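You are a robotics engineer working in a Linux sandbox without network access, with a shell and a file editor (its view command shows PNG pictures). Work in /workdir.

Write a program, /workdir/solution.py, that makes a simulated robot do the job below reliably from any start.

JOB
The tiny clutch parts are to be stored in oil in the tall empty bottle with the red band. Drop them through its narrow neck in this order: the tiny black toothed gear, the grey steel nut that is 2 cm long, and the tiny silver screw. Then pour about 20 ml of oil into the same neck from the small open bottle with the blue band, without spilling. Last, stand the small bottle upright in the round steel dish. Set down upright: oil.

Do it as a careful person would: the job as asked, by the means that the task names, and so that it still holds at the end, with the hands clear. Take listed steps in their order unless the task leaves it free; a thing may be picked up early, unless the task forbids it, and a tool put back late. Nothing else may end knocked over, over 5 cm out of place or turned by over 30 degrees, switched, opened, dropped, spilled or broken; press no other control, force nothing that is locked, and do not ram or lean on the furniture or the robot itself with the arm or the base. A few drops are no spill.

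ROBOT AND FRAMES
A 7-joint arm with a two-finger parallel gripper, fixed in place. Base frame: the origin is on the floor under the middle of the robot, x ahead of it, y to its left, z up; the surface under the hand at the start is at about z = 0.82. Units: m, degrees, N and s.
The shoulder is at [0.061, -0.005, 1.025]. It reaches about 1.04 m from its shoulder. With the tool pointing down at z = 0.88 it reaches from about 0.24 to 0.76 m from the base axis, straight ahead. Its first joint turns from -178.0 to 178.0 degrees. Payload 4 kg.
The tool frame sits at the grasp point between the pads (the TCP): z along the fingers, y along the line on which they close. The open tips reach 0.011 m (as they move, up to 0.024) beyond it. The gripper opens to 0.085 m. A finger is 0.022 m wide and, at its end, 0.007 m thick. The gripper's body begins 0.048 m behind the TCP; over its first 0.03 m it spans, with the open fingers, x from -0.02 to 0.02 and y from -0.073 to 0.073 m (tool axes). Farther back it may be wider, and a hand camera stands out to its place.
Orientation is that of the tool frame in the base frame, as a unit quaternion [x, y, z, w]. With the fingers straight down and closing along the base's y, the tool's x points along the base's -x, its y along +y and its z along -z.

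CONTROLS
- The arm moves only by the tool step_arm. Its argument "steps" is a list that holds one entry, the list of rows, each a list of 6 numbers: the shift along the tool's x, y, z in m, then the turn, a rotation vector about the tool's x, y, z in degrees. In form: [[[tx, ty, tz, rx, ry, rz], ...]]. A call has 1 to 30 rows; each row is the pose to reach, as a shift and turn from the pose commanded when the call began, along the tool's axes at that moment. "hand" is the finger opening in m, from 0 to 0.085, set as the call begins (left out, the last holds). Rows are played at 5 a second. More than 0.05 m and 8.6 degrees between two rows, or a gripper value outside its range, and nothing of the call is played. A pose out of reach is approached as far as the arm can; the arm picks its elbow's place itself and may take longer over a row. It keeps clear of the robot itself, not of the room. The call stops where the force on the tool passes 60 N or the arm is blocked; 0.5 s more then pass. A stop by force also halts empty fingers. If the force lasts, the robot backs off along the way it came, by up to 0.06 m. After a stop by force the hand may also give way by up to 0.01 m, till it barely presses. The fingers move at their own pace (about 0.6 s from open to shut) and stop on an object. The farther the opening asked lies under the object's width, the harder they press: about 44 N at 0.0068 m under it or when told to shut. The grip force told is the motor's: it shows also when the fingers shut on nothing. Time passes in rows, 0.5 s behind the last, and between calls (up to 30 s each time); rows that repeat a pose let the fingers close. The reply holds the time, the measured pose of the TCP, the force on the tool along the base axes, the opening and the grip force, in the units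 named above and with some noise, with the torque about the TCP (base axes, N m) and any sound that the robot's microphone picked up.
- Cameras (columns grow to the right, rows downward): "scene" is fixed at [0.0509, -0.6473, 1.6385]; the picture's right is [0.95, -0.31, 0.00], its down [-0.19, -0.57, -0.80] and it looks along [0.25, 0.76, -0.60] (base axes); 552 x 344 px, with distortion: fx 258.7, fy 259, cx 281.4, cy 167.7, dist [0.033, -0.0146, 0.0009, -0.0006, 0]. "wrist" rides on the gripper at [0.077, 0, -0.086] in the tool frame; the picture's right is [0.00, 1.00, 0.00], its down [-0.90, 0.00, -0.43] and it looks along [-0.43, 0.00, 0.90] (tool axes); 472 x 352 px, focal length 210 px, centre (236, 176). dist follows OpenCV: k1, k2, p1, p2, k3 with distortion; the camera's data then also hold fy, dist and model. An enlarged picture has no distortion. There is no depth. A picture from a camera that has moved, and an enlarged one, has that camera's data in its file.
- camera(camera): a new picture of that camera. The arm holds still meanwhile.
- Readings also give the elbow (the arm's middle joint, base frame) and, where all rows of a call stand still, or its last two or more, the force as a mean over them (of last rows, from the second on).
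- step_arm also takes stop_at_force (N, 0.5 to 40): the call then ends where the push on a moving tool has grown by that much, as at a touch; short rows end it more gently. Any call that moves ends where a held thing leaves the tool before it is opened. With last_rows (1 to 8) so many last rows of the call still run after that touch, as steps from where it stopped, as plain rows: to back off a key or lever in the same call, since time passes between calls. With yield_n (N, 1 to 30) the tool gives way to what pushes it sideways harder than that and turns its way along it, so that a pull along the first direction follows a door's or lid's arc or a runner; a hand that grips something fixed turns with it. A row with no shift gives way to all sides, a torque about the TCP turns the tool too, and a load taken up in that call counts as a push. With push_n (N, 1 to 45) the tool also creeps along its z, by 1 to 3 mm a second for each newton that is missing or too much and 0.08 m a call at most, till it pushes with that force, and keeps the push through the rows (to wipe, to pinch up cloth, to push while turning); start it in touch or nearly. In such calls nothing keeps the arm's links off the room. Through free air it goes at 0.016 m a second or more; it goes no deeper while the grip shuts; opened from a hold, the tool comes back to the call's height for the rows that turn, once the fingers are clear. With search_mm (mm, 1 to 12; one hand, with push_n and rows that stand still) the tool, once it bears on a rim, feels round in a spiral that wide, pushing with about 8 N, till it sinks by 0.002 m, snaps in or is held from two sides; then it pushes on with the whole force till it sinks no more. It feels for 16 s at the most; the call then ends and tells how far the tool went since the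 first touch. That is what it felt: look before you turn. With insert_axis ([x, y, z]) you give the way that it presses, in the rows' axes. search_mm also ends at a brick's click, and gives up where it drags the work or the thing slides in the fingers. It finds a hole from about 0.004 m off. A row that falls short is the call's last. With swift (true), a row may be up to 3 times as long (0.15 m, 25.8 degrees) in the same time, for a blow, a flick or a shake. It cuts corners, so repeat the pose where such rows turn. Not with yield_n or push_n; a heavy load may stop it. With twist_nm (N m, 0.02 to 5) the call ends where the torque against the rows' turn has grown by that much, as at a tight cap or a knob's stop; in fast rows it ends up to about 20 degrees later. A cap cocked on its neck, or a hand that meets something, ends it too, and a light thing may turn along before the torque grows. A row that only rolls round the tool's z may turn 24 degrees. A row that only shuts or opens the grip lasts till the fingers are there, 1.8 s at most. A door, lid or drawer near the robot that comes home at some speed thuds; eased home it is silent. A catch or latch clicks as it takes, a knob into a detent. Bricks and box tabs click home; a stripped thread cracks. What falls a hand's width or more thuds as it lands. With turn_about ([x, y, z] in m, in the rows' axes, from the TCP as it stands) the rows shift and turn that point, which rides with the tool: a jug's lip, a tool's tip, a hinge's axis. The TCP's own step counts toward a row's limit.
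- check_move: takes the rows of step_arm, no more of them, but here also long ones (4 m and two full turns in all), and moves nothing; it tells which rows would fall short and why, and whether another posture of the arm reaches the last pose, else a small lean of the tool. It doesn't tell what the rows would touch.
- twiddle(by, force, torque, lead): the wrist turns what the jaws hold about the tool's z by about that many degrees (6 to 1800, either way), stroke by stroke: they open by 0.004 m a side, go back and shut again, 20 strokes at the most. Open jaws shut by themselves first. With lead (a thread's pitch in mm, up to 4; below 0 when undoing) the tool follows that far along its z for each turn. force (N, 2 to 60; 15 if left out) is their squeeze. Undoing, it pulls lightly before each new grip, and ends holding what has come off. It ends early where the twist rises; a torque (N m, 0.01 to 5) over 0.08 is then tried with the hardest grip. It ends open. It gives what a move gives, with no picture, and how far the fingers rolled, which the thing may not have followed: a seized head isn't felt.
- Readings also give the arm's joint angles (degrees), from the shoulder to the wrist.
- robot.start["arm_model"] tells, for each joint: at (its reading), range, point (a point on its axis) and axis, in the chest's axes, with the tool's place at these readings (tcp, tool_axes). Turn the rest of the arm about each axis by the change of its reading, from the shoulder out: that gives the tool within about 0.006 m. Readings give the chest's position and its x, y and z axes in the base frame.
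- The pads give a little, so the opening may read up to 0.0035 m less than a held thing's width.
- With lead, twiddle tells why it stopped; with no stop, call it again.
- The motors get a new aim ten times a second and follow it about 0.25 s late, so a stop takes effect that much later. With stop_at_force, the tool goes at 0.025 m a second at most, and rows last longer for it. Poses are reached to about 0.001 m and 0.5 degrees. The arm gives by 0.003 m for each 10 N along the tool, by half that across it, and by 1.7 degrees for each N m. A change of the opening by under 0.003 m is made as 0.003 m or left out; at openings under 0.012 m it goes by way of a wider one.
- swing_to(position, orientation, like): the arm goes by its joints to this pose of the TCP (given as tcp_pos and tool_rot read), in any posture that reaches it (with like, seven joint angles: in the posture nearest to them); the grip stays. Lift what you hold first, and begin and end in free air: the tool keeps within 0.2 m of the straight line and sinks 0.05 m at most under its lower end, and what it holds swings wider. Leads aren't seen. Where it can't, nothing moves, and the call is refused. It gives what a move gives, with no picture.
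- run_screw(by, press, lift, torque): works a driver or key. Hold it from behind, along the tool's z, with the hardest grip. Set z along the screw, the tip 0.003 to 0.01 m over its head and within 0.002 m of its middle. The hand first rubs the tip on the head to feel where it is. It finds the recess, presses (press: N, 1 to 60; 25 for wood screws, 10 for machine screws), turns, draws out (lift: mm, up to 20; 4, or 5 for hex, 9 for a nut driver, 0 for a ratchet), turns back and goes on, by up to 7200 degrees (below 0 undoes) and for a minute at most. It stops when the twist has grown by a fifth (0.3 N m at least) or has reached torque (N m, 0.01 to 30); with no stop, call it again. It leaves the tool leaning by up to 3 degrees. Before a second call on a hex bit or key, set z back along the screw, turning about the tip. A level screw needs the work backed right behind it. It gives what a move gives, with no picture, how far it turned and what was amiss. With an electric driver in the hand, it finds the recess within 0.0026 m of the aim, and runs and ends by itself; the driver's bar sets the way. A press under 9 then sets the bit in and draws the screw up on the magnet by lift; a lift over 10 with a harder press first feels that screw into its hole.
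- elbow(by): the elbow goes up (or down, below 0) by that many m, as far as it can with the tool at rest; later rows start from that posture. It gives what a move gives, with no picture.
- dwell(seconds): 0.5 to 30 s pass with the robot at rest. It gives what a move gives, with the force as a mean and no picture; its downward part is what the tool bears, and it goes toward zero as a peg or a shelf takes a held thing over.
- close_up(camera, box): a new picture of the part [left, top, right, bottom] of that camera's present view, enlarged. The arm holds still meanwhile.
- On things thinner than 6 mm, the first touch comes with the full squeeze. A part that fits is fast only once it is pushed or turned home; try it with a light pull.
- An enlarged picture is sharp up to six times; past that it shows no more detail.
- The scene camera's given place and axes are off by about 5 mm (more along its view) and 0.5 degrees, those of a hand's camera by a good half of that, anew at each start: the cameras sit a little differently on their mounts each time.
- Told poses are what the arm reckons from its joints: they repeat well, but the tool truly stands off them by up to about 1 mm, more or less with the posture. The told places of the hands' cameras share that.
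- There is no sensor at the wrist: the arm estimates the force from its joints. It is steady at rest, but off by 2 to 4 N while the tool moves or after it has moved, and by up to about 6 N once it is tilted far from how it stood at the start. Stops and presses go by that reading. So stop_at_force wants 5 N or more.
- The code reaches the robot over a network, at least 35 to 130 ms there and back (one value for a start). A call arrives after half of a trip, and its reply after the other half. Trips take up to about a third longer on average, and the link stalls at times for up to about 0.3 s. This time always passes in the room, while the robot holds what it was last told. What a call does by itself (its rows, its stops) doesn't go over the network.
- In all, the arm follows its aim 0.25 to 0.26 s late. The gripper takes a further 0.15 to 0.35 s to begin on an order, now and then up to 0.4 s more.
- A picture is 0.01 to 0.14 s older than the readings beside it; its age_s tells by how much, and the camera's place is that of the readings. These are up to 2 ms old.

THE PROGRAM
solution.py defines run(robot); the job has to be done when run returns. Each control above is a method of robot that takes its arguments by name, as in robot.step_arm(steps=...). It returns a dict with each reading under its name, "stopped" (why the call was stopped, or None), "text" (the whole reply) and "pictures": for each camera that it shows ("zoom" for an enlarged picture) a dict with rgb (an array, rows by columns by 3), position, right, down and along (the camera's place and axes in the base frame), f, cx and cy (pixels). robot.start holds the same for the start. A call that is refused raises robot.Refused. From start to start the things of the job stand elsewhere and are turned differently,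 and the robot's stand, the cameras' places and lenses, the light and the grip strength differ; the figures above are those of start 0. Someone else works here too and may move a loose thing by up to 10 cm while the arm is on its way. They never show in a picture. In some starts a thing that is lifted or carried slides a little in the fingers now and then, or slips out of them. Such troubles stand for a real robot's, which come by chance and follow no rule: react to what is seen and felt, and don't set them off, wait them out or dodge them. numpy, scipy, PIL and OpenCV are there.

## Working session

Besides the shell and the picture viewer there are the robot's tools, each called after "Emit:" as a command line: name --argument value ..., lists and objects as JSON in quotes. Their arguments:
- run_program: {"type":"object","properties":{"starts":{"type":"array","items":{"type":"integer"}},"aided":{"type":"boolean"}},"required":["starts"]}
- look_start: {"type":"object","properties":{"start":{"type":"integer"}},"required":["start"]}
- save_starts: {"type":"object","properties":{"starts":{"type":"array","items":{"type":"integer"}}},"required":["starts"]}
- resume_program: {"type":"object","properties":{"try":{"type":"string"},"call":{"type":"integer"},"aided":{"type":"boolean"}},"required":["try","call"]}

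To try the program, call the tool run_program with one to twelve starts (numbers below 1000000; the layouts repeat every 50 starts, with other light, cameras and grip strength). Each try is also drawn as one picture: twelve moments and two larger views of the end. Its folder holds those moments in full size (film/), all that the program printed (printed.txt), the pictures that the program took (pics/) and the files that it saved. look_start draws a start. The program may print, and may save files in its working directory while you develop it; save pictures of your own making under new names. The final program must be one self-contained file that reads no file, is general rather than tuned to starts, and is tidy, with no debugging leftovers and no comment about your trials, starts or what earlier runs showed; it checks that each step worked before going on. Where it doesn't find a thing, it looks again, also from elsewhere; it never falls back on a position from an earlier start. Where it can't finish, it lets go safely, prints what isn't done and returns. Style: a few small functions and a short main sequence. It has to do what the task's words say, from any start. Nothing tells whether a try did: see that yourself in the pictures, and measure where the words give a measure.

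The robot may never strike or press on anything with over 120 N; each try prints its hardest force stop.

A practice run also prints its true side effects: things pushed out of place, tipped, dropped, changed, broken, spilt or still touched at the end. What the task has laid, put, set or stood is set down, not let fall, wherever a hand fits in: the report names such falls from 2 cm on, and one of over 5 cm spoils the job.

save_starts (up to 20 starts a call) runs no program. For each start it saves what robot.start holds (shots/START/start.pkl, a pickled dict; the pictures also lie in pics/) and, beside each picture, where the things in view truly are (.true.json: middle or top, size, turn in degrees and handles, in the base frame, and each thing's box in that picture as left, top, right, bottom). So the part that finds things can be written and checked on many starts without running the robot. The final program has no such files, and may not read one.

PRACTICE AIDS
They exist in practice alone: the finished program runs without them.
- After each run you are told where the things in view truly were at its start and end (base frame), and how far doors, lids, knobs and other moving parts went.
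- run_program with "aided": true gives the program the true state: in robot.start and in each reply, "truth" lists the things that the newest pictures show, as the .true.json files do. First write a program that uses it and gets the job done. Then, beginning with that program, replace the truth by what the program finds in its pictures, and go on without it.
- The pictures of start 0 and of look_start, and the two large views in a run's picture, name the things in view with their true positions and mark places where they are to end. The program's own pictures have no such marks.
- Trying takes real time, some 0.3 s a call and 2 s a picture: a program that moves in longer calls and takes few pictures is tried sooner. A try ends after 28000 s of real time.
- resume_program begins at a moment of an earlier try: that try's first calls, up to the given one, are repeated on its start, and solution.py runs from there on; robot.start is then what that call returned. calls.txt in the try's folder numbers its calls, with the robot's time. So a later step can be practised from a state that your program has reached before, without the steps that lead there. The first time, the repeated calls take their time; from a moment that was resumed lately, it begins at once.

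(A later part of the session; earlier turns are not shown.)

View /workdir/m.png

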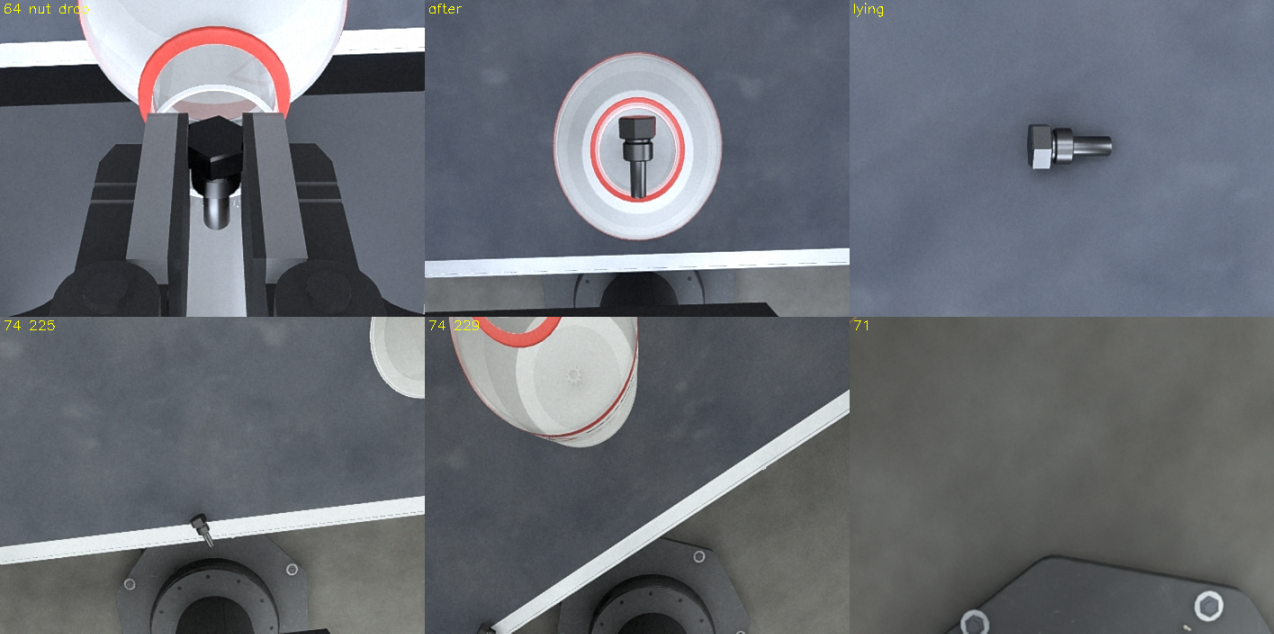

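```bash
cd /workdir && cat src/a_head.py src/b_arm.py src/c_view.py
```

```text
"""Drop the gear, the nut and the screw into the tall bottle, pour oil on them, stand the oil bottle in the dish."""
from collections import namedtuple
from itertools import product

import cv2
import numpy as np
from scipy.optimize import least_squares
from scipy.spatial.transform import Rotation as Rot

UP = np.array([0.0, 0.0, 1.0])
SHOULDER = np.array([0.06, 0.0, 1.025])
UPPER_ARM, FOREARM, WRIST_TO_TCP, TIP = 0.4208, 0.3143, 0.3095, 0.024
CAMERA_PLACE = np.array([0.0764, 0.0, -0.0866])
CAMERA_TURN = Rot.from_euler("YZ", [-25.53, 90], degrees=True)
FOCAL, FRAME = 209.5, np.array([472, 352])

TABLE = 0.82
MIDDLE = np.array([0.47, 0.0, TABLE])
SAFE_HEIGHT, CARRY_HEIGHT = TABLE + 0.23, TABLE + 0.25
NECK_TOP, DISH_FLOOR = 0.168, 0.004
LIP_HEIGHT, LIP_RADIUS = 0.088, 0.0075
PART_OPENING, BOTTLE_OPENING, BOTTLE_GRIP_HEIGHT, BOTTLE_PITCH = 0.015, 0.056, 0.035, 40
OIL_ML, ML_PER_DEGREE, DEGREES_TO_LIP = 20, 2.05, 3.1


class Trouble(Exception):
    """A step did not work."""


# ---------------------------------------------------------------- poses

class Pose(namedtuple("Pose", "point heading pitch")):
    """The TCP's place, with the fingers pointing along `heading` and `pitch` degrees down, the camera on top."""

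    @property
    def turn(self):
        return Rot.from_euler("ZYZ", [self.heading, 90 + self.pitch, 180], degrees=True)

    def shifted(self, by):
        return self._replace(point=self.point + by)

    def at_height(self, z):
        return self._replace(point=np.r_[self.point[:2], z])

    def backed(self, by):
        return self.shifted(self.turn.apply([0, 0, -by]))


def bringing(offset, target, heading, pitch):
    """The pose that brings a point of the tool frame to the target."""
    pose = Pose(np.array(target), heading, pitch)
    return pose.shifted(-pose.turn.apply(offset))


def toward(heading):
    return np.array([np.cos(np.radians(heading)), np.sin(np.radians(heading)), 0.0])


def bearing(point):
    return np.degrees(np.arctan2(point[1] - SHOULDER[1], point[0] - SHOULDER[0]))


def apart(a, b):
    return np.hypot(a[0] - b[0], a[1] - b[1])


def joints(pose):
    """The joint angles that reach the pose with the elbow up."""
    wrist = pose.backed(WRIST_TO_TCP).point - SHOULDER
    bend = np.arccos(np.clip((wrist @ wrist - UPPER_ARM ** 2 - FOREARM ** 2) / (2 * UPPER_ARM * FOREARM), -1, 1))
    swing = np.arctan2(wrist[1], wrist[0])
    lean = (np.arctan2(np.hypot(*wrist[:2]), wrist[2])
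            - np.arctan2(FOREARM * np.sin(bend), UPPER_ARM + FOREARM * np.cos(bend)))
    hand = (Rot.from_euler("ZY", [swing, lean + bend]).inv() * pose.turn * Rot.from_euler("z", np.pi)).as_euler("ZYZ")
    return np.degrees([swing, lean, 0, bend, -hand[0], hand[1], -hand[2]])


def reachable(*poses):
    for pose in poses:
        angles = joints(pose)
        if (np.abs(angles) > [120, 120, 1, 138, 150, 114, 170]).any() or angles[3] < 14 or angles[5] < 12:
            return False
        if apart(pose.backed(WRIST_TO_TCP).point, SHOULDER) < 0.08:
            return False
    return True


def between(start, goal, count):
    return [Pose(*(a + (b - a) * k / count for a, b in zip(start, goal))) for k in range(1, count + 1)]


def at_reach(pose, reach):
    return pose._replace(point=SHOULDER + reach * toward(bearing(pose.point))).at_height(pose.point[2])


def arc(start, goal):
    """Poses on an arc about the shoulder."""
    reaches, angles = (np.linspace(f(start.point), f(goal.point), 7)[1:] for f in (lambda p: apart(p, SHOULDER), bearing))
    return [pose._replace(point=SHOULDER + reach * toward(angle)).at_height(pose.point[2])
            for pose, reach, angle in zip(between(start, goal, 6), reaches, angles)]


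def way(start, goal):
    """The arc between two poses, or a wider one where the hand has room to turn."""
    if reachable(*arc(start, goal)):
        return arc(start, goal)
    return [at_reach(start, 0.48), *arc(at_reach(start, 0.48), at_reach(goal, 0.48)), goal]


def lifted(pose, z):
    """The pose raised to z, leaning outward as far as the arm's reach asks."""
    options = [pose.at_height(max(z, pose.point[2]))._replace(pitch=pose.pitch - lean) for lean in (0, 7, 14, 21, 28)]
    return next(filter(reachable, options), options[0]) if pose.pitch > 60 else options[0]


# ---------------------------------------------------------------- room for the hand

def hand_balls(pose, opening):
    """Centres and radii of balls that cover the fingers, the hand and the forearm."""
    y, z = opening / 2, np.interp(opening, [0.016, 0.06, 0.085], [TIP, 0.019, 0.011])
    half = [(x, y + 0.0035, z - 0.0035, 0.0035) for x in (-0.0075, 0, 0.0075)]
    half += [(x, y + 0.009, z - 0.012, 0.005) for x in (-0.004, 0.004)]
    half += [(0, y + 0.01, z - 0.035, 0.012), (0, 0.042 + y / 3, -0.055, 0.019), (0, 0, -0.09, 0.042),
             (0.08, 0.02, -0.1, 0.026), (-0.038, 0.012, -0.1, 0.025), (0.05, 0.02, -0.16, 0.036),
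             (0, 0, -0.16, 0.047), (0, 0, -0.21, 0.05), (0, 0, -0.26, 0.055), (0, 0, -WRIST_TO_TCP, 0.06)]
    balls = np.vstack([half, np.array(half) * [1, -1, 1, 1]])
    swing, lean = np.radians(joints(pose)[:2])
    elbow = SHOULDER + UPPER_ARM * Rot.from_euler("ZY", [swing, lean]).apply(UP)
    forearm = np.linspace(pose.backed(WRIST_TO_TCP).point, elbow, 5)
    return np.vstack([pose.point + pose.turn.apply(balls[:, :3]), forearm]), np.r_[balls[:, 3], [0.06] * 5]


def room(pose, opening, places):
    """The least gap between the arm and the vessels, given as {vessel: place}."""
    centres, radii = hand_balls(pose, opening)
    gaps = [np.hypot(np.maximum(np.hypot(*(centres - place)[:, :2].T) - radius, 0),
                     np.maximum(centres[:, 2] - TABLE - top, 0)) - radii
            for vessel, place in places.items() for radius, top in vessel.outline]
    return np.min(gaps, initial=1.0)


# ---------------------------------------------------------------- the arm

class Arm:
    """The arm with its gripper and camera, where it has seen the vessels, and how it holds the oil bottle."""

    def __init__(self, robot):
        self.robot, self.reply = robot, robot.start
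        self.error, self.places, self.hold, self.firm = np.zeros(6), {}, None, False
        self.part_place, self.blocked, self.taken_at, self.last_tilt = MIDDLE, [], None, None

    @property
    def pose(self):
        point, axes = np.array(self.reply["tcp_pos"]), Rot.from_quat(self.reply["tool_rot"]).as_matrix().T
        heading = np.degrees(np.arctan2(axes[1][1], axes[1][0])) + 90
        heading = (heading - bearing(point) + 180) % 360 - 180 + bearing(point)
        return Pose(point, heading, np.degrees(np.arctan2(-axes[2][2], axes[2] @ toward(heading))))

    @property
    def side(self):
        return 1 if self.pose.heading > bearing(self.pose.point) else -1

    @property
    def holding(self):
        return self.reply["width"] > 0.002 and self.reply["finger_force"] > 5

    def swing(self, pose):
        """Go to the pose by the joints, from high above the bottles, and end with the elbow up."""
        self.play([lifted(self.pose, CARRY_HEIGHT)])
        self.reply = self.robot.swing_to(position=pose.point.tolist(), orientation=pose.turn.as_quat().tolist(),
                                         like=joints(pose).tolist())

    def play(self, goals, step=0.04, turn=7.0, **options):
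        """Go through the goals on straight lines; return the poses that were not reached."""
        if self.holding:
            step, turn = min(step, 0.025), min(turn, 5)
        poses = [self.pose]
        for goal in goals:
            last = poses[-1]
            rows = max(np.linalg.norm(goal.point - last.point) / step,
                       np.hypot(goal.heading - last.heading, goal.pitch - last.pitch) / turn)
            poses += between(last, goal, int(rows) + 1)
        for first in range(1, len(poses), 29):
            part, here = poses[first:first + 29], self.pose.point
            back = Rot.from_quat(self.reply["tool_rot"]).inv()
            rows = [[*back.apply(p.point - here), *(back * p.turn).as_rotvec(degrees=True)] for p in part + part[-1:]]
            self.reply = self.robot.step_arm(steps=[np.array(rows).tolist()], **options)
            if self.reply["stopped"] or np.linalg.norm(self.pose.point - part[-1].point) > 0.005:
                return poses[first + np.argmin([np.linalg.norm(p.point - self.pose.point) for p in part]):]
        return []

    def go(self, *goals, **options):
        """Move through free air, or with stop_at_force until something is touched."""
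        for _ in range(3):
            loaded = self.holding
            goals = self.play(goals, **options)
            if loaded and not self.holding:
                raise Trouble("what the fingers held slipped out")
            stop = self.reply["stopped"] or ""
            if not goals or "stop_at_force" in options and "left the tool" not in stop:
                return
            if stop and "left the tool" not in stop:
                break
        raise Trouble("the arm did not get where it was sent")

    def rise(self):
        start, height = self.pose, CARRY_HEIGHT if self.hold else SAFE_HEIGHT
        if start.point[2] < height - 0.01:
            self.go(start.at_height(min(start.point[2] + 0.06, height)), lifted(start, height))

    def travel(self, goal):
        """Go to the goal by a way above the bottles."""
        self.rise()
        if abs(self.reply["joint angles"][2]) > 45 and not self.holding:
            self.swing(lifted(self.pose, CARRY_HEIGHT))
        above = lifted(goal, CARRY_HEIGHT if self.hold else SAFE_HEIGHT)
        self.go(*way(self.pose, above), goal.at_height(min(goal.point[2] + 0.06, above.point[2])), goal)

    def grip(self, opening):
        self.reply = self.robot.step_arm(steps=[[[0.0] * 6] * 5], hand=opening)

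    def look(self, point, zoom):
        """An enlarged picture about the point."""
        local = CAMERA_TURN.inv().apply(self.pose.turn.inv().apply(point - self.pose.point) - CAMERA_PLACE)
        size = np.ceil(FRAME / zoom)
        corner = np.clip(np.round(FRAME / 2 + FOCAL * local[:2] / local[2] - size / 2), 0, FRAME - size)
        reply = self.robot.close_up(camera="wrist", box=np.r_[corner, corner + size].astype(int).tolist())
        return View(reply["pictures"]["zoom"], self.pose.point, self.error)


# ---------------------------------------------------------------- pictures

class View:
    """A wrist picture with its camera's pose, corrected by the error of the camera's mount."""

    def __init__(self, picture, tcp, error):
        self.picture, self.tcp = picture, np.array(tcp)
        self.rgb = picture["rgb"].astype(np.float32)
        told = Rot.from_matrix(np.column_stack([picture["right"], picture["down"], picture["along"]]))
        self.tool = told * CAMERA_TURN.inv()
        self.origin = self.tcp + self.tool.apply(CAMERA_PLACE + error[:3])
        self.axes = (told * Rot.from_rotvec(error[3:])).as_matrix()
        self.f, self.middle = picture["f"], np.array([picture["cx"], picture["cy"]]) - 0.5

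    def pixels(self, points):
        local = (points - self.origin) @ self.axes
        return self.middle + self.f * local[..., :2] / np.maximum(local[..., 2:], 1e-6)

    def points(self, pixels, on, normal=UP):
        """Where the rays through the pixels meet the plane that holds the point `on`."""
        rays = np.insert((pixels - self.middle) / self.f, 2, 1.0, axis=-1) @ self.axes.T
        return self.origin + rays * (((on - self.origin) @ normal) / (rays @ normal))[..., None]

    def sample(self, image, points):
        """The image's values at a grid of points in the room; NaN outside the picture."""
        return cv2.remap(image, self.pixels(points).astype(np.float32), None, cv2.INTER_LINEAR,
                         borderValue=(np.nan,) * 3)

    def plan(self, height, step):
        """A level grid of points at this height above the table that covers the picture."""
        corners = self.points(FRAME * np.array([[0, 0], [0, 1], [1, 0], [1, 1]]), (TABLE + height) * UP)
        x, y = (np.arange(low, high, step) for low, high in zip(corners.min(0)[:2], corners.max(0)[:2]))
        return np.stack(np.meshgrid(x, y, [TABLE + height], indexing="ij"), -1)[:, :, 0]


def patch(centre, reach, turn=Rot.identity()):
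    """A square grid of points, a millimetre apart."""
    n = np.arange(-reach, reach, 0.001)
    return centre + np.stack(np.meshgrid(n, n, [0.0]), -1)[:, :, 0] @ turn.as_matrix().T


def circle(centre, radii, turn=Rot.identity(), degrees=np.arange(0, 360, 4)):
    """Points on spokes, by angle and radius."""
    spokes = turn.apply([toward(angle) for angle in degrees])
    return centre + spokes[:, None] * np.reshape(radii, (-1, 1))


def redness(rgb):
    return (rgb[..., 0] - rgb[..., 1:].max(-1)) / 220


def blueness(rgb):
    return (rgb[..., 2] - rgb[..., 0]) / 220


def edginess(rgb):
    slope = np.hypot(*np.gradient(np.log(cv2.GaussianBlur(rgb, (0, 0), 0.8) + 30), axis=(0, 1)))
    return np.minimum(10 * slope.max(-1), 0.4)


# ---------------------------------------------------------------- the vessels, each known by a ring

Vessel = namedtuple("Vessel", "name mark radius width top thickness zoom outline")
TALL = Vessel("tall bottle", redness, 0.01491, 0.003, 0.1525, 0.0012, 3.5, ((0.034, 0.115), (0.026, 0.135), (0.015, 0.168)))
OIL = Vessel("oil bottle", blueness, 0.01107, 0.0034, 0.0717, 0.0004, 3.5, ((0.019, 0.06), (0.011, 0.088)))
DISH = Vessel("dish", edginess, 0.059, 0.003, 0.025, 0.0, 2, ((0.058, 0.025),))
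CUES = {TALL: (TALL._replace(mark=edginess, radius=0.0355, top=0.112), TALL), OIL: (OIL,), DISH: (DISH,)}


def ring_guesses(view, vessel, grid, least):
    """The points of a millimetre grid about which the vessel's ring shows in most sectors, the best first."""
    image, r = np.nan_to_num(view.sample(vessel.mark(view.rgb), grid)).clip(0.05, 1), vessel.radius
    n = np.arange(-round(1000 * r) - 4, round(1000 * r) + 5) / 1000
    radius, sector = np.hypot(*np.meshgrid(n, n)), np.floor(np.arctan2(*np.meshgrid(n, n)) * 6 / np.pi) % 12
    bands = [(r - vessel.width, r), (0.001, r - 0.005), (r + 0.001, r + 0.004)]
    score = 0
    for k in range(12):
        masks = [(sector == k) & (radius > inner) & (radius < outer) for inner, outer in bands]
        ring, *beside = (cv2.filter2D(image, -1, mask / mask.sum()) for mask in masks)
        score += np.clip((ring - np.max(beside, 0)) / 0.12, -1, 1) / 12
    score += 0.01 * cv2.blur(score, (5, 5))
    peaks = (score == cv2.dilate(score, np.ones((21, 21)))) & (score > least)
    view.scores = np.sort(score[peaks])[::-1]  #DEV
    return list(grid[peaks][np.argsort(-score[peaks])])


def outer_edge(view, image, centre, radius, span, turn):
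    """Pixels at which the image falls most steeply on spokes that cross a circle."""
    spokes = circle(centre, radius + np.linspace(-span, span, 61), turn)
    profile = cv2.GaussianBlur(view.sample(image, spokes), (7, 1), 1.2)
    fall = np.nan_to_num(profile[:, :-6] - profile[:, 6:])
    weight = np.maximum(fall - 0.6 * fall.max(1, keepdims=True), 0)
    weight[np.abs(np.arange(fall.shape[1]) - fall.argmax(1)[:, None]) > 5] = 0
    good = fall.max(1) > 0.07
    return view.pixels((spokes[good, 3:-3] * weight[good, :, None]).sum(1) / weight[good].sum(1)[:, None])


def ring_misfit(view, edge, centre, vessel, axis=UP):
    """How far the edge pixels lie outside the outline of the ring whose top is at `centre`, in mm."""
    faces = (centre, centre - vessel.thickness * axis)
    reach = [np.linalg.norm(view.points(edge, face, axis) - face, axis=1) for face in faces]
    return 1000 * (np.minimum(*reach) - vessel.radius)


def fit_ring(view, vessel, centre, turn=Rot.identity()):
    """The middle of the ring that is seen near `centre`, first sought in its plane, and the edge pixels on it."""
    def misfit(shift, axes):
        return ring_misfit(view, edge, centre + axes @ shift, vessel, turn.apply(UP))

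    for span, scale, freedom in ((0.003, 0.5, 2), (0.002, 0.15, 3), (0.0015, 0.07, 3)):
        edge, axes = outer_edge(view, vessel.mark(view.rgb), centre, vessel.radius, span, turn), turn.as_matrix()[:, :freedom]
        if len(edge) < 30:
            return centre, ()
        fit = least_squares(misfit, np.zeros(freedom), loss="cauchy", f_scale=scale, x_scale=0.001, args=(axes,))
        centre = centre + axes @ fit.x
    return centre, edge[np.abs(fit.fun) < 0.3]


def mount_error(sightings, place):
    """The error of the camera's mount that best explains sightings of the tall bottle, and the misfit left."""
    def misfits(x):
        top = np.r_[x[6:], TABLE + TALL.top]
        return np.concatenate([ring_misfit(View(view.picture, view.tcp, x[:6]), edge, top, TALL)
                               for view, edge in sightings] + [x[:3] / 0.003, x[3:6] / 0.005])
    fit = least_squares(misfits, np.r_[np.zeros(6), place[:2]], x_scale=0.001)
    return fit.x[:6], np.sqrt(np.mean(fit.fun ** 2))
```

```bash
cd /workdir && cat src/d_parts.py src/e_find.py src/f_drop.py
```

```text
# ---------------------------------------------------------------- the small parts

Blob = namedtuple("Blob", "point length width heading shade teeth hole")
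Part = namedtuple("Part", "name lengths grips")


def disc(size):
    return cv2.getStructuringElement(cv2.MORPH_ELLIPSE, (2 * round(size / 2) + 1,) * 2)


def things_mask(view, step):
    """A plan of the table: its grid, its brightness over the mat's, and where something lies on it."""
    grid = view.plan(0.003, step)
    grey = view.sample(cv2.GaussianBlur(view.rgb[..., 1:].mean(-1), (0, 0), 0.8), grid)
    seen = np.isfinite(grey)
    grey = np.where(seen, grey / np.nanmedian(grey), 1).astype(np.float32)
    pixel = np.linalg.norm(view.origin - grid[seen].mean(0)) / view.f
    slope = np.hypot(*np.gradient(grey)) * pixel / step
    edges = (slope > max(0.03, 4 * np.median(slope[seen]))) | ~seen
    edges = cv2.morphologyEx(edges.astype(np.uint8), cv2.MORPH_CLOSE, disc(0.001 / step))
    _, labels, stats, _ = cv2.connectedComponentsWithStats(1 - edges, connectivity=4)
    mat = (stats[:, cv2.CC_STAT_AREA] * step ** 2 > 0.012 ** 2) & (np.arange(len(stats)) > 0)
    mat &= np.abs(np.bincount(labels.ravel(), grey.ravel()) / stats[:, cv2.CC_STAT_AREA] - 1) < 0.45
    mask = cv2.erode((~mat[labels]).astype(np.uint8), disc(3 * pixel / step))
    return grid, grey, cv2.morphologyEx(mask, cv2.MORPH_OPEN, disc(0.0018 / step))


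def toothiness(view, point):
    """The share of the contrast on a small circle near the point that comes from ten teeth."""
    shares, grey = [], view.rgb.mean(-1)
    for shift in product(np.arange(-0.0012, 0.0013, 0.0003), np.arange(-0.0012, 0.0013, 0.0003), [0.005]):
        power = np.abs(np.fft.rfft(view.sample(grey, circle(point + shift, [0.0034, 0.0038])).mean(1))[1:]) ** 2
        shares.append(power[9] / (power.sum() + 1))
    return max(shares)


def blobs(view, step, lengths):
    """The small things that lie by themselves on the table and whose length is in this range."""
    grid, grey, mask = things_mask(view, step)
    _, labels, stats, _ = cv2.connectedComponentsWithStats(mask)
    areas = stats[:, cv2.CC_STAT_AREA] * step ** 2
    for label in np.flatnonzero((areas > 0.0038 ** 2) & (areas < 0.018 ** 2)):
        points, shades = grid[labels == label], grey[labels == label]
        point = points.mean(0)
        axes = np.linalg.svd(points[:, :2] - point[:2], full_matrices=False)[2]
        length, width = np.ptp(points[:, :2] @ axes.T, axis=0)
        if label and lengths[0] < length < lengths[1] and width < 0.016:
            radius = np.linalg.norm(points - point, axis=1)
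            hole = np.percentile(shades[radius < 0.0022], 80) / np.percentile(shades, 80)
            yield Blob(np.r_[point[:2], TABLE], length, width, np.degrees(np.arctan2(*axes[0, ::-1])),
                       np.percentile(shades, 70), toothiness(view, point), hole)


def clearance(view, points, step=0.0003):
    """How far the view shows the points to be from the things on the table; below zero where they may touch."""
    grid, _, mask = things_mask(view, step)
    gap = step * (cv2.distanceTransform(1 - mask, cv2.DIST_L2, 5) - cv2.distanceTransform(mask, cv2.DIST_L2, 5))
    cells = (view.points(view.pixels(points), grid[0, 0]) - grid[0, 0])[..., :2] / step
    cells = np.clip(cells.round(), 0, np.array(gap.shape) - 1).astype(int)
    return gap[cells[..., 0], cells[..., 1]]


ANY_WAY = np.arange(0, 360, 5)


def gear_grips(blob):
    """If the blob is the gear: the headings it may be taken with, and the finger tips' height."""
    if blob.width > 0.0075 and blob.length < 0.0115 and blob.teeth > 0.4:
        return ANY_WAY, 0.003
    if blob.width > 0.0075 and blob.length < 0.014 and blob.shade < 0.9:
        return ANY_WAY, 0.001


def nut_grips(blob):
    if 0.018 < blob.length and 0.008 < blob.width < 0.0135 and blob.shade < 1.5:
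        return blob.heading + np.array([0, 180]), 0.001
    if blob.length < 0.0135 and blob.width > 0.0085 and blob.teeth < 0.3 and blob.hole > 0.7 and blob.shade > 0.9:
        return ANY_WAY, 0.0055


def screw_grips(blob):
    if 0.0075 < blob.length < 0.011 and 0.0045 < blob.width < 0.0072 and blob.shade > 1.15:
        return blob.heading + np.array([0, 180]), -0.0008
    if blob.length < 0.0065 and blob.width > 0.0045 and blob.shade > 1.5:
        return ANY_WAY, -0.0008


GEAR = Part("gear", (0.007, 0.018), gear_grips)
NUT = Part("nut", (0.008, 0.028), nut_grips)
SCREW = Part("screw", (0.0045, 0.014), screw_grips)


# ---------------------------------------------------------------- finding things

def viewpoint(arm, point, height=0.32):
    """A pose that shows the point from straight above, or over the top of the carried bottle; None if out of reach."""
    if arm.hold:
        options = [Pose(point - 0.16 * toward(heading), heading, arm.hold.pitch).at_height(CARRY_HEIGHT)
                   for heading in bearing(point) + arm.side * np.array([85, 65, 45, 25, 0])]
    else:
        options = [bringing(CAMERA_PLACE, np.r_[point[:2], TABLE + height], bearing(point), pitch)
                   for pitch in (90, 80, 70, 60)]
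    return next(filter(reachable, options), None)


def search(arm, near, within, spacing, height, guesses):
    """Look over the table outward from `near`, and bring the camera to each place that `guesses` names."""
    tiles = [near + spacing * np.array([i, j, 0]) for i, j in product(range(-8, 9), repeat=2)]
    tiles = [tile for tile in tiles if 0.27 < tile[0] < 0.82 and abs(tile[1]) < 0.62 and apart(tile, near) < within]
    tried = []
    for tile in sorted(tiles, key=lambda tile: apart(tile, near)):
        if viewpoint(arm, tile, height):
            arm.travel(viewpoint(arm, tile, height))
            for guess in guesses(tile):
                guess = np.r_[guess[:2], TABLE]
                if guess[0] > 0.23 and viewpoint(arm, guess) and sum(apart(guess, other) < 0.008 for other in tried) < 2:
                    tried.append(guess)
                    arm.travel(viewpoint(arm, guess))
                    yield guess


def sight(arm, vessel, near):
    """Look at the vessel and note its place; return the view and its ring's edge, or None if it is not there."""
    top = near + vessel.top * UP
    for closer in (1, 1.7):
        view = arm.look(top, closer * vessel.zoom)
        for guess in ring_guesses(view, vessel, patch(top, vessel.radius + 0.025), 0.55 if vessel is DISH else 0.3)[:1]:
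            centre, edge = (guess, ()) if vessel is DISH else fit_ring(view, vessel, guess)
            if vessel is DISH or len(edge) >= 30 and abs(centre[2] - top[2]) < 0.015:
                arm.places[vessel] = view.points(view.pixels(centre), top) - vessel.top * UP
                say("  sight", vessel.name, closer, view.scores, len(edge), miss(vessel.name, arm.places[vessel]), round(1000 * (centre - top)[2], 1))  #DEV
                return view, edge
    say("  no sight", vessel.name, view.scores)  #DEV


def find_vessel(arm, vessel):
    """Look for the vessel where it last stood, then all over the table; return its place."""
    def guesses(tile):
        view = arm.look(tile, 1.8)
        return [guess for cue in CUES[vessel] for guess in ring_guesses(view, cue, view.plan(cue.top, 0.001), least)[:2]]

    near = arm.places.get(vessel, MIDDLE)
    if vessel in arm.places and viewpoint(arm, near):
        arm.travel(viewpoint(arm, near))
        if sight(arm, vessel, near):
            return arm.places[vessel]
    for height, least in ((0.48, 0.55), (0.38, 0.3)):
        for guess in search(arm, near, 1, 0.2, height, guesses):
            if sight(arm, vessel, guess):
                return arm.places[vessel]
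    raise Trouble(f"the {vessel.name} was not found")


def check_neighbours(arm, point):
    """Look again for the vessels that may have been moved into the hand's way at this point."""
    for vessel in (TALL, DISH, OIL):
        if 0 < apart(arm.places[vessel], point) < 0.25:
            find_vessel(arm, vessel)


def find_part(arm, part, near, within, skip):
    """The blob of the part, or None; the places in `skip` have been tried in vain."""
    def guesses(tile):
        points = [blob.point for blob in blobs(arm.look(tile, 2.5), 0.0004, part.lengths)]
        points = [point for point in points if apart(point, arm.places[TALL]) > 0.035 and apart(point, near) < within]
        return sorted(points, key=lambda point: apart(point, near))

    for guess in search(arm, near, within, 0.13, 0.32, guesses):
        for blob in blobs(arm.look(guess, 6), 0.0002, part.lengths):
            say("  blob", part.name, blob.point[:2], *(round(1000 * v, 1) for v in blob[1:3]), np.array(blob[4:7]).round(2), bool(part.grips(blob)), nearest(blob.point))  #DEV
            if part.grips(blob) and apart(blob.point, guess) < 0.008 and sum(apart(blob.point, p) < 0.004 for p in skip) < 4:
                return blob


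def calibrate(arm):
    """Find how the camera sits on its mount, from the tall bottle's band seen from six sides."""
    place, sightings = find_vessel(arm, TALL), []
    for turn, back, height in ((0, 0, 0.33), (80, 0, 0.24), (80, 0.07, 0.24), (0, 0.07, 0.33), (-80, 0.07, 0.24), (-80, 0, 0.24)):
        heading = bearing(place) + turn
        arm.go(lifted(Pose(place - back * toward(heading), heading, 90), TABLE + height))
        sightings.append(sight(arm, TALL, place))
    sightings = [sighting for sighting in sightings if sighting]
    error, misfit = mount_error(sightings, place)
    say("calibration", 1000 * error, misfit, len(sightings))  #DEV
    if len(sightings) < 5 or misfit > 0.3:
        raise Trouble("the views of the tall bottle do not agree")
    arm.error = error


def survey(arm):
    arm.swing(viewpoint(arm, MIDDLE, 0.48))
    calibrate(arm)
    for vessel in (TALL, OIL, DISH):
        find_vessel(arm, vessel)


# ---------------------------------------------------------------- dropping the parts

FINGERS = np.array([(x, side * (PART_OPENING / 2 + thickness), TIP - up)
                    for wide, thickness, up in ((0.011, 0.0035, 0), (0.011, 0.007, 0), (0.009, 0.012, 0.0045), (0.009, 0.017, 0.021))
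                    for x in np.linspace(-wide, wide, 9) for side in (-1, 1)])


def plan_pinch(arm, part, blob, views):
    """The pose that pinches the part clear of its neighbours, and the part's place in the tool frame."""
    headings, height = part.grips(blob)
    options, costs = [], []
    for heading, pitch, shift in product(headings, (90, 93, 87, 97, 83, 104, 76, 111, 69), np.linspace(-0.006, 0.006, 7)):
        turn, spot = (heading - bearing(blob.point) + 180) % 360 - 180, np.array([shift, 0, TIP])
        pose = bringing(spot, blob.point, bearing(blob.point) + turn, pitch)
        raised = TABLE - (pose.point + pose.turn.apply(FINGERS))[:, 2].min()
        options.append((pose.shifted((raised + height) * UP), spot))
        hindered = sum((toward(heading) @ toward(p.heading)) ** 6 for p in arm.blocked if apart(p.point, pose.point) < 0.03)
        costs.append(0.15 * abs(shift) + 2 * raised + 1e-5 * abs(turn) + 1e-4 * abs(pitch - 90) + 0.004 * hindered)
    fingers = np.array([pose.point + pose.turn.apply(FINGERS) for pose, _ in options])
    gaps = np.max([clearance(view, fingers) for view in views], axis=0).min(1)
    for k in np.argsort(costs - np.minimum(gaps, 0.003)):
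        poses = [options[k][0].shifted(up * UP) for up in (0, 0.03, 0.06)]
        if reachable(*poses) and min(room(pose, PART_OPENING, arm.places) for pose in poses) > 0.008:
            say("  pinch", poses[0].heading, poses[0].pitch, options[k][1][0], float(gaps[k]), room(poses[0], PART_OPENING, arm.places))  #DEV
            return options[k]
    raise Trouble(f"there is no room to take the {part.name}")


def views_of(arm, point):
    """Pictures of a point from above and from both sides."""
    for aside in (0, 0.11, -0.11):
        pose = viewpoint(arm, point + aside * toward(bearing(point) + 90))
        if pose:
            arm.travel(pose)
            yield arm.look(point, 5)


def pick(arm, part, blob):
    """Take the part up; return its place in the tool frame."""
    check_neighbours(arm, blob.point)
    pose, spot = plan_pinch(arm, part, blob, list(views_of(arm, blob.point)))
    arm.grip(PART_OPENING)
    arm.travel(pose.shifted(0.03 * UP))
    arm.go(pose, step=0.003, stop_at_force=7)
    if arm.pose.point[2] > pose.point[2] + 0.002:
        arm.blocked.append(pose)
        raise Trouble(f"the hand met something above the {part.name}")
    arm.grip(0.0)
    say("  gripped", part.name, arm.reply["width"], arm.reply["finger_force"], 1000 * (arm.pose.point - pose.point), arm.reply["wrist_force"])  #DEV
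    if not arm.holding or arm.reply["width"] > 0.012:
        arm.grip(PART_OPENING)
        raise Trouble(f"the {part.name} was not caught")
    arm.taken_at = pose
    arm.go(pose.shifted(0.035 * UP), step=0.01)
    return spot


def drop(arm, spot):
    """Let the held part fall into the tall bottle's neck."""
    def over_neck(height):
        return bringing(spot, arm.places[TALL] + (NECK_TOP + height) * UP, bearing(arm.places[TALL]), 90)

    for _ in range(3):
        arm.travel(over_neck(0.05))
        aim = arm.places[TALL]
        if not sight(arm, TALL, aim):
            find_vessel(arm, TALL)
        elif apart(aim, arm.places[TALL]) < 0.004:
            arm.go(over_neck(0.016), step=0.01)
            arm.go(over_neck(0.004), step=0.003, stop_at_force=6)
            arm.look(arm.pose.point - TIP * UP, 4)  #DEV
            say("  drop", arm.reply["width"], inhand(arm))  #DEV
            arm.grip(PART_OPENING)
            return
    raise Trouble("the tall bottle's neck was not seen")


def store_part(arm, part):
    """Drop the part through the neck, and again if it is then seen lying beside the bottle."""
    near, dropped, in_vain = arm.part_place, False, []
    for _ in range(8):
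        blob = find_part(arm, part, near, 0.14 if dropped else 1, in_vain)
        if blob is None and dropped:
            return
        if blob is None:
            raise Trouble(f"the {part.name} was not found")
        near = arm.part_place = blob.point
        try:
            spot = pick(arm, part, blob)
            dropped = False
            drop(arm, spot)
            near, dropped = arm.places[TALL], True
        except Trouble as trouble:
            say("  trouble", trouble)  #DEV
            in_vain.append(blob.point)
            if arm.holding:
                raise
            near = np.r_[arm.pose.point[:2], TABLE]
            dropped = apart(near, arm.places[TALL]) < 0.015
    raise Trouble(f"the {part.name} could not be brought into the bottle")
```

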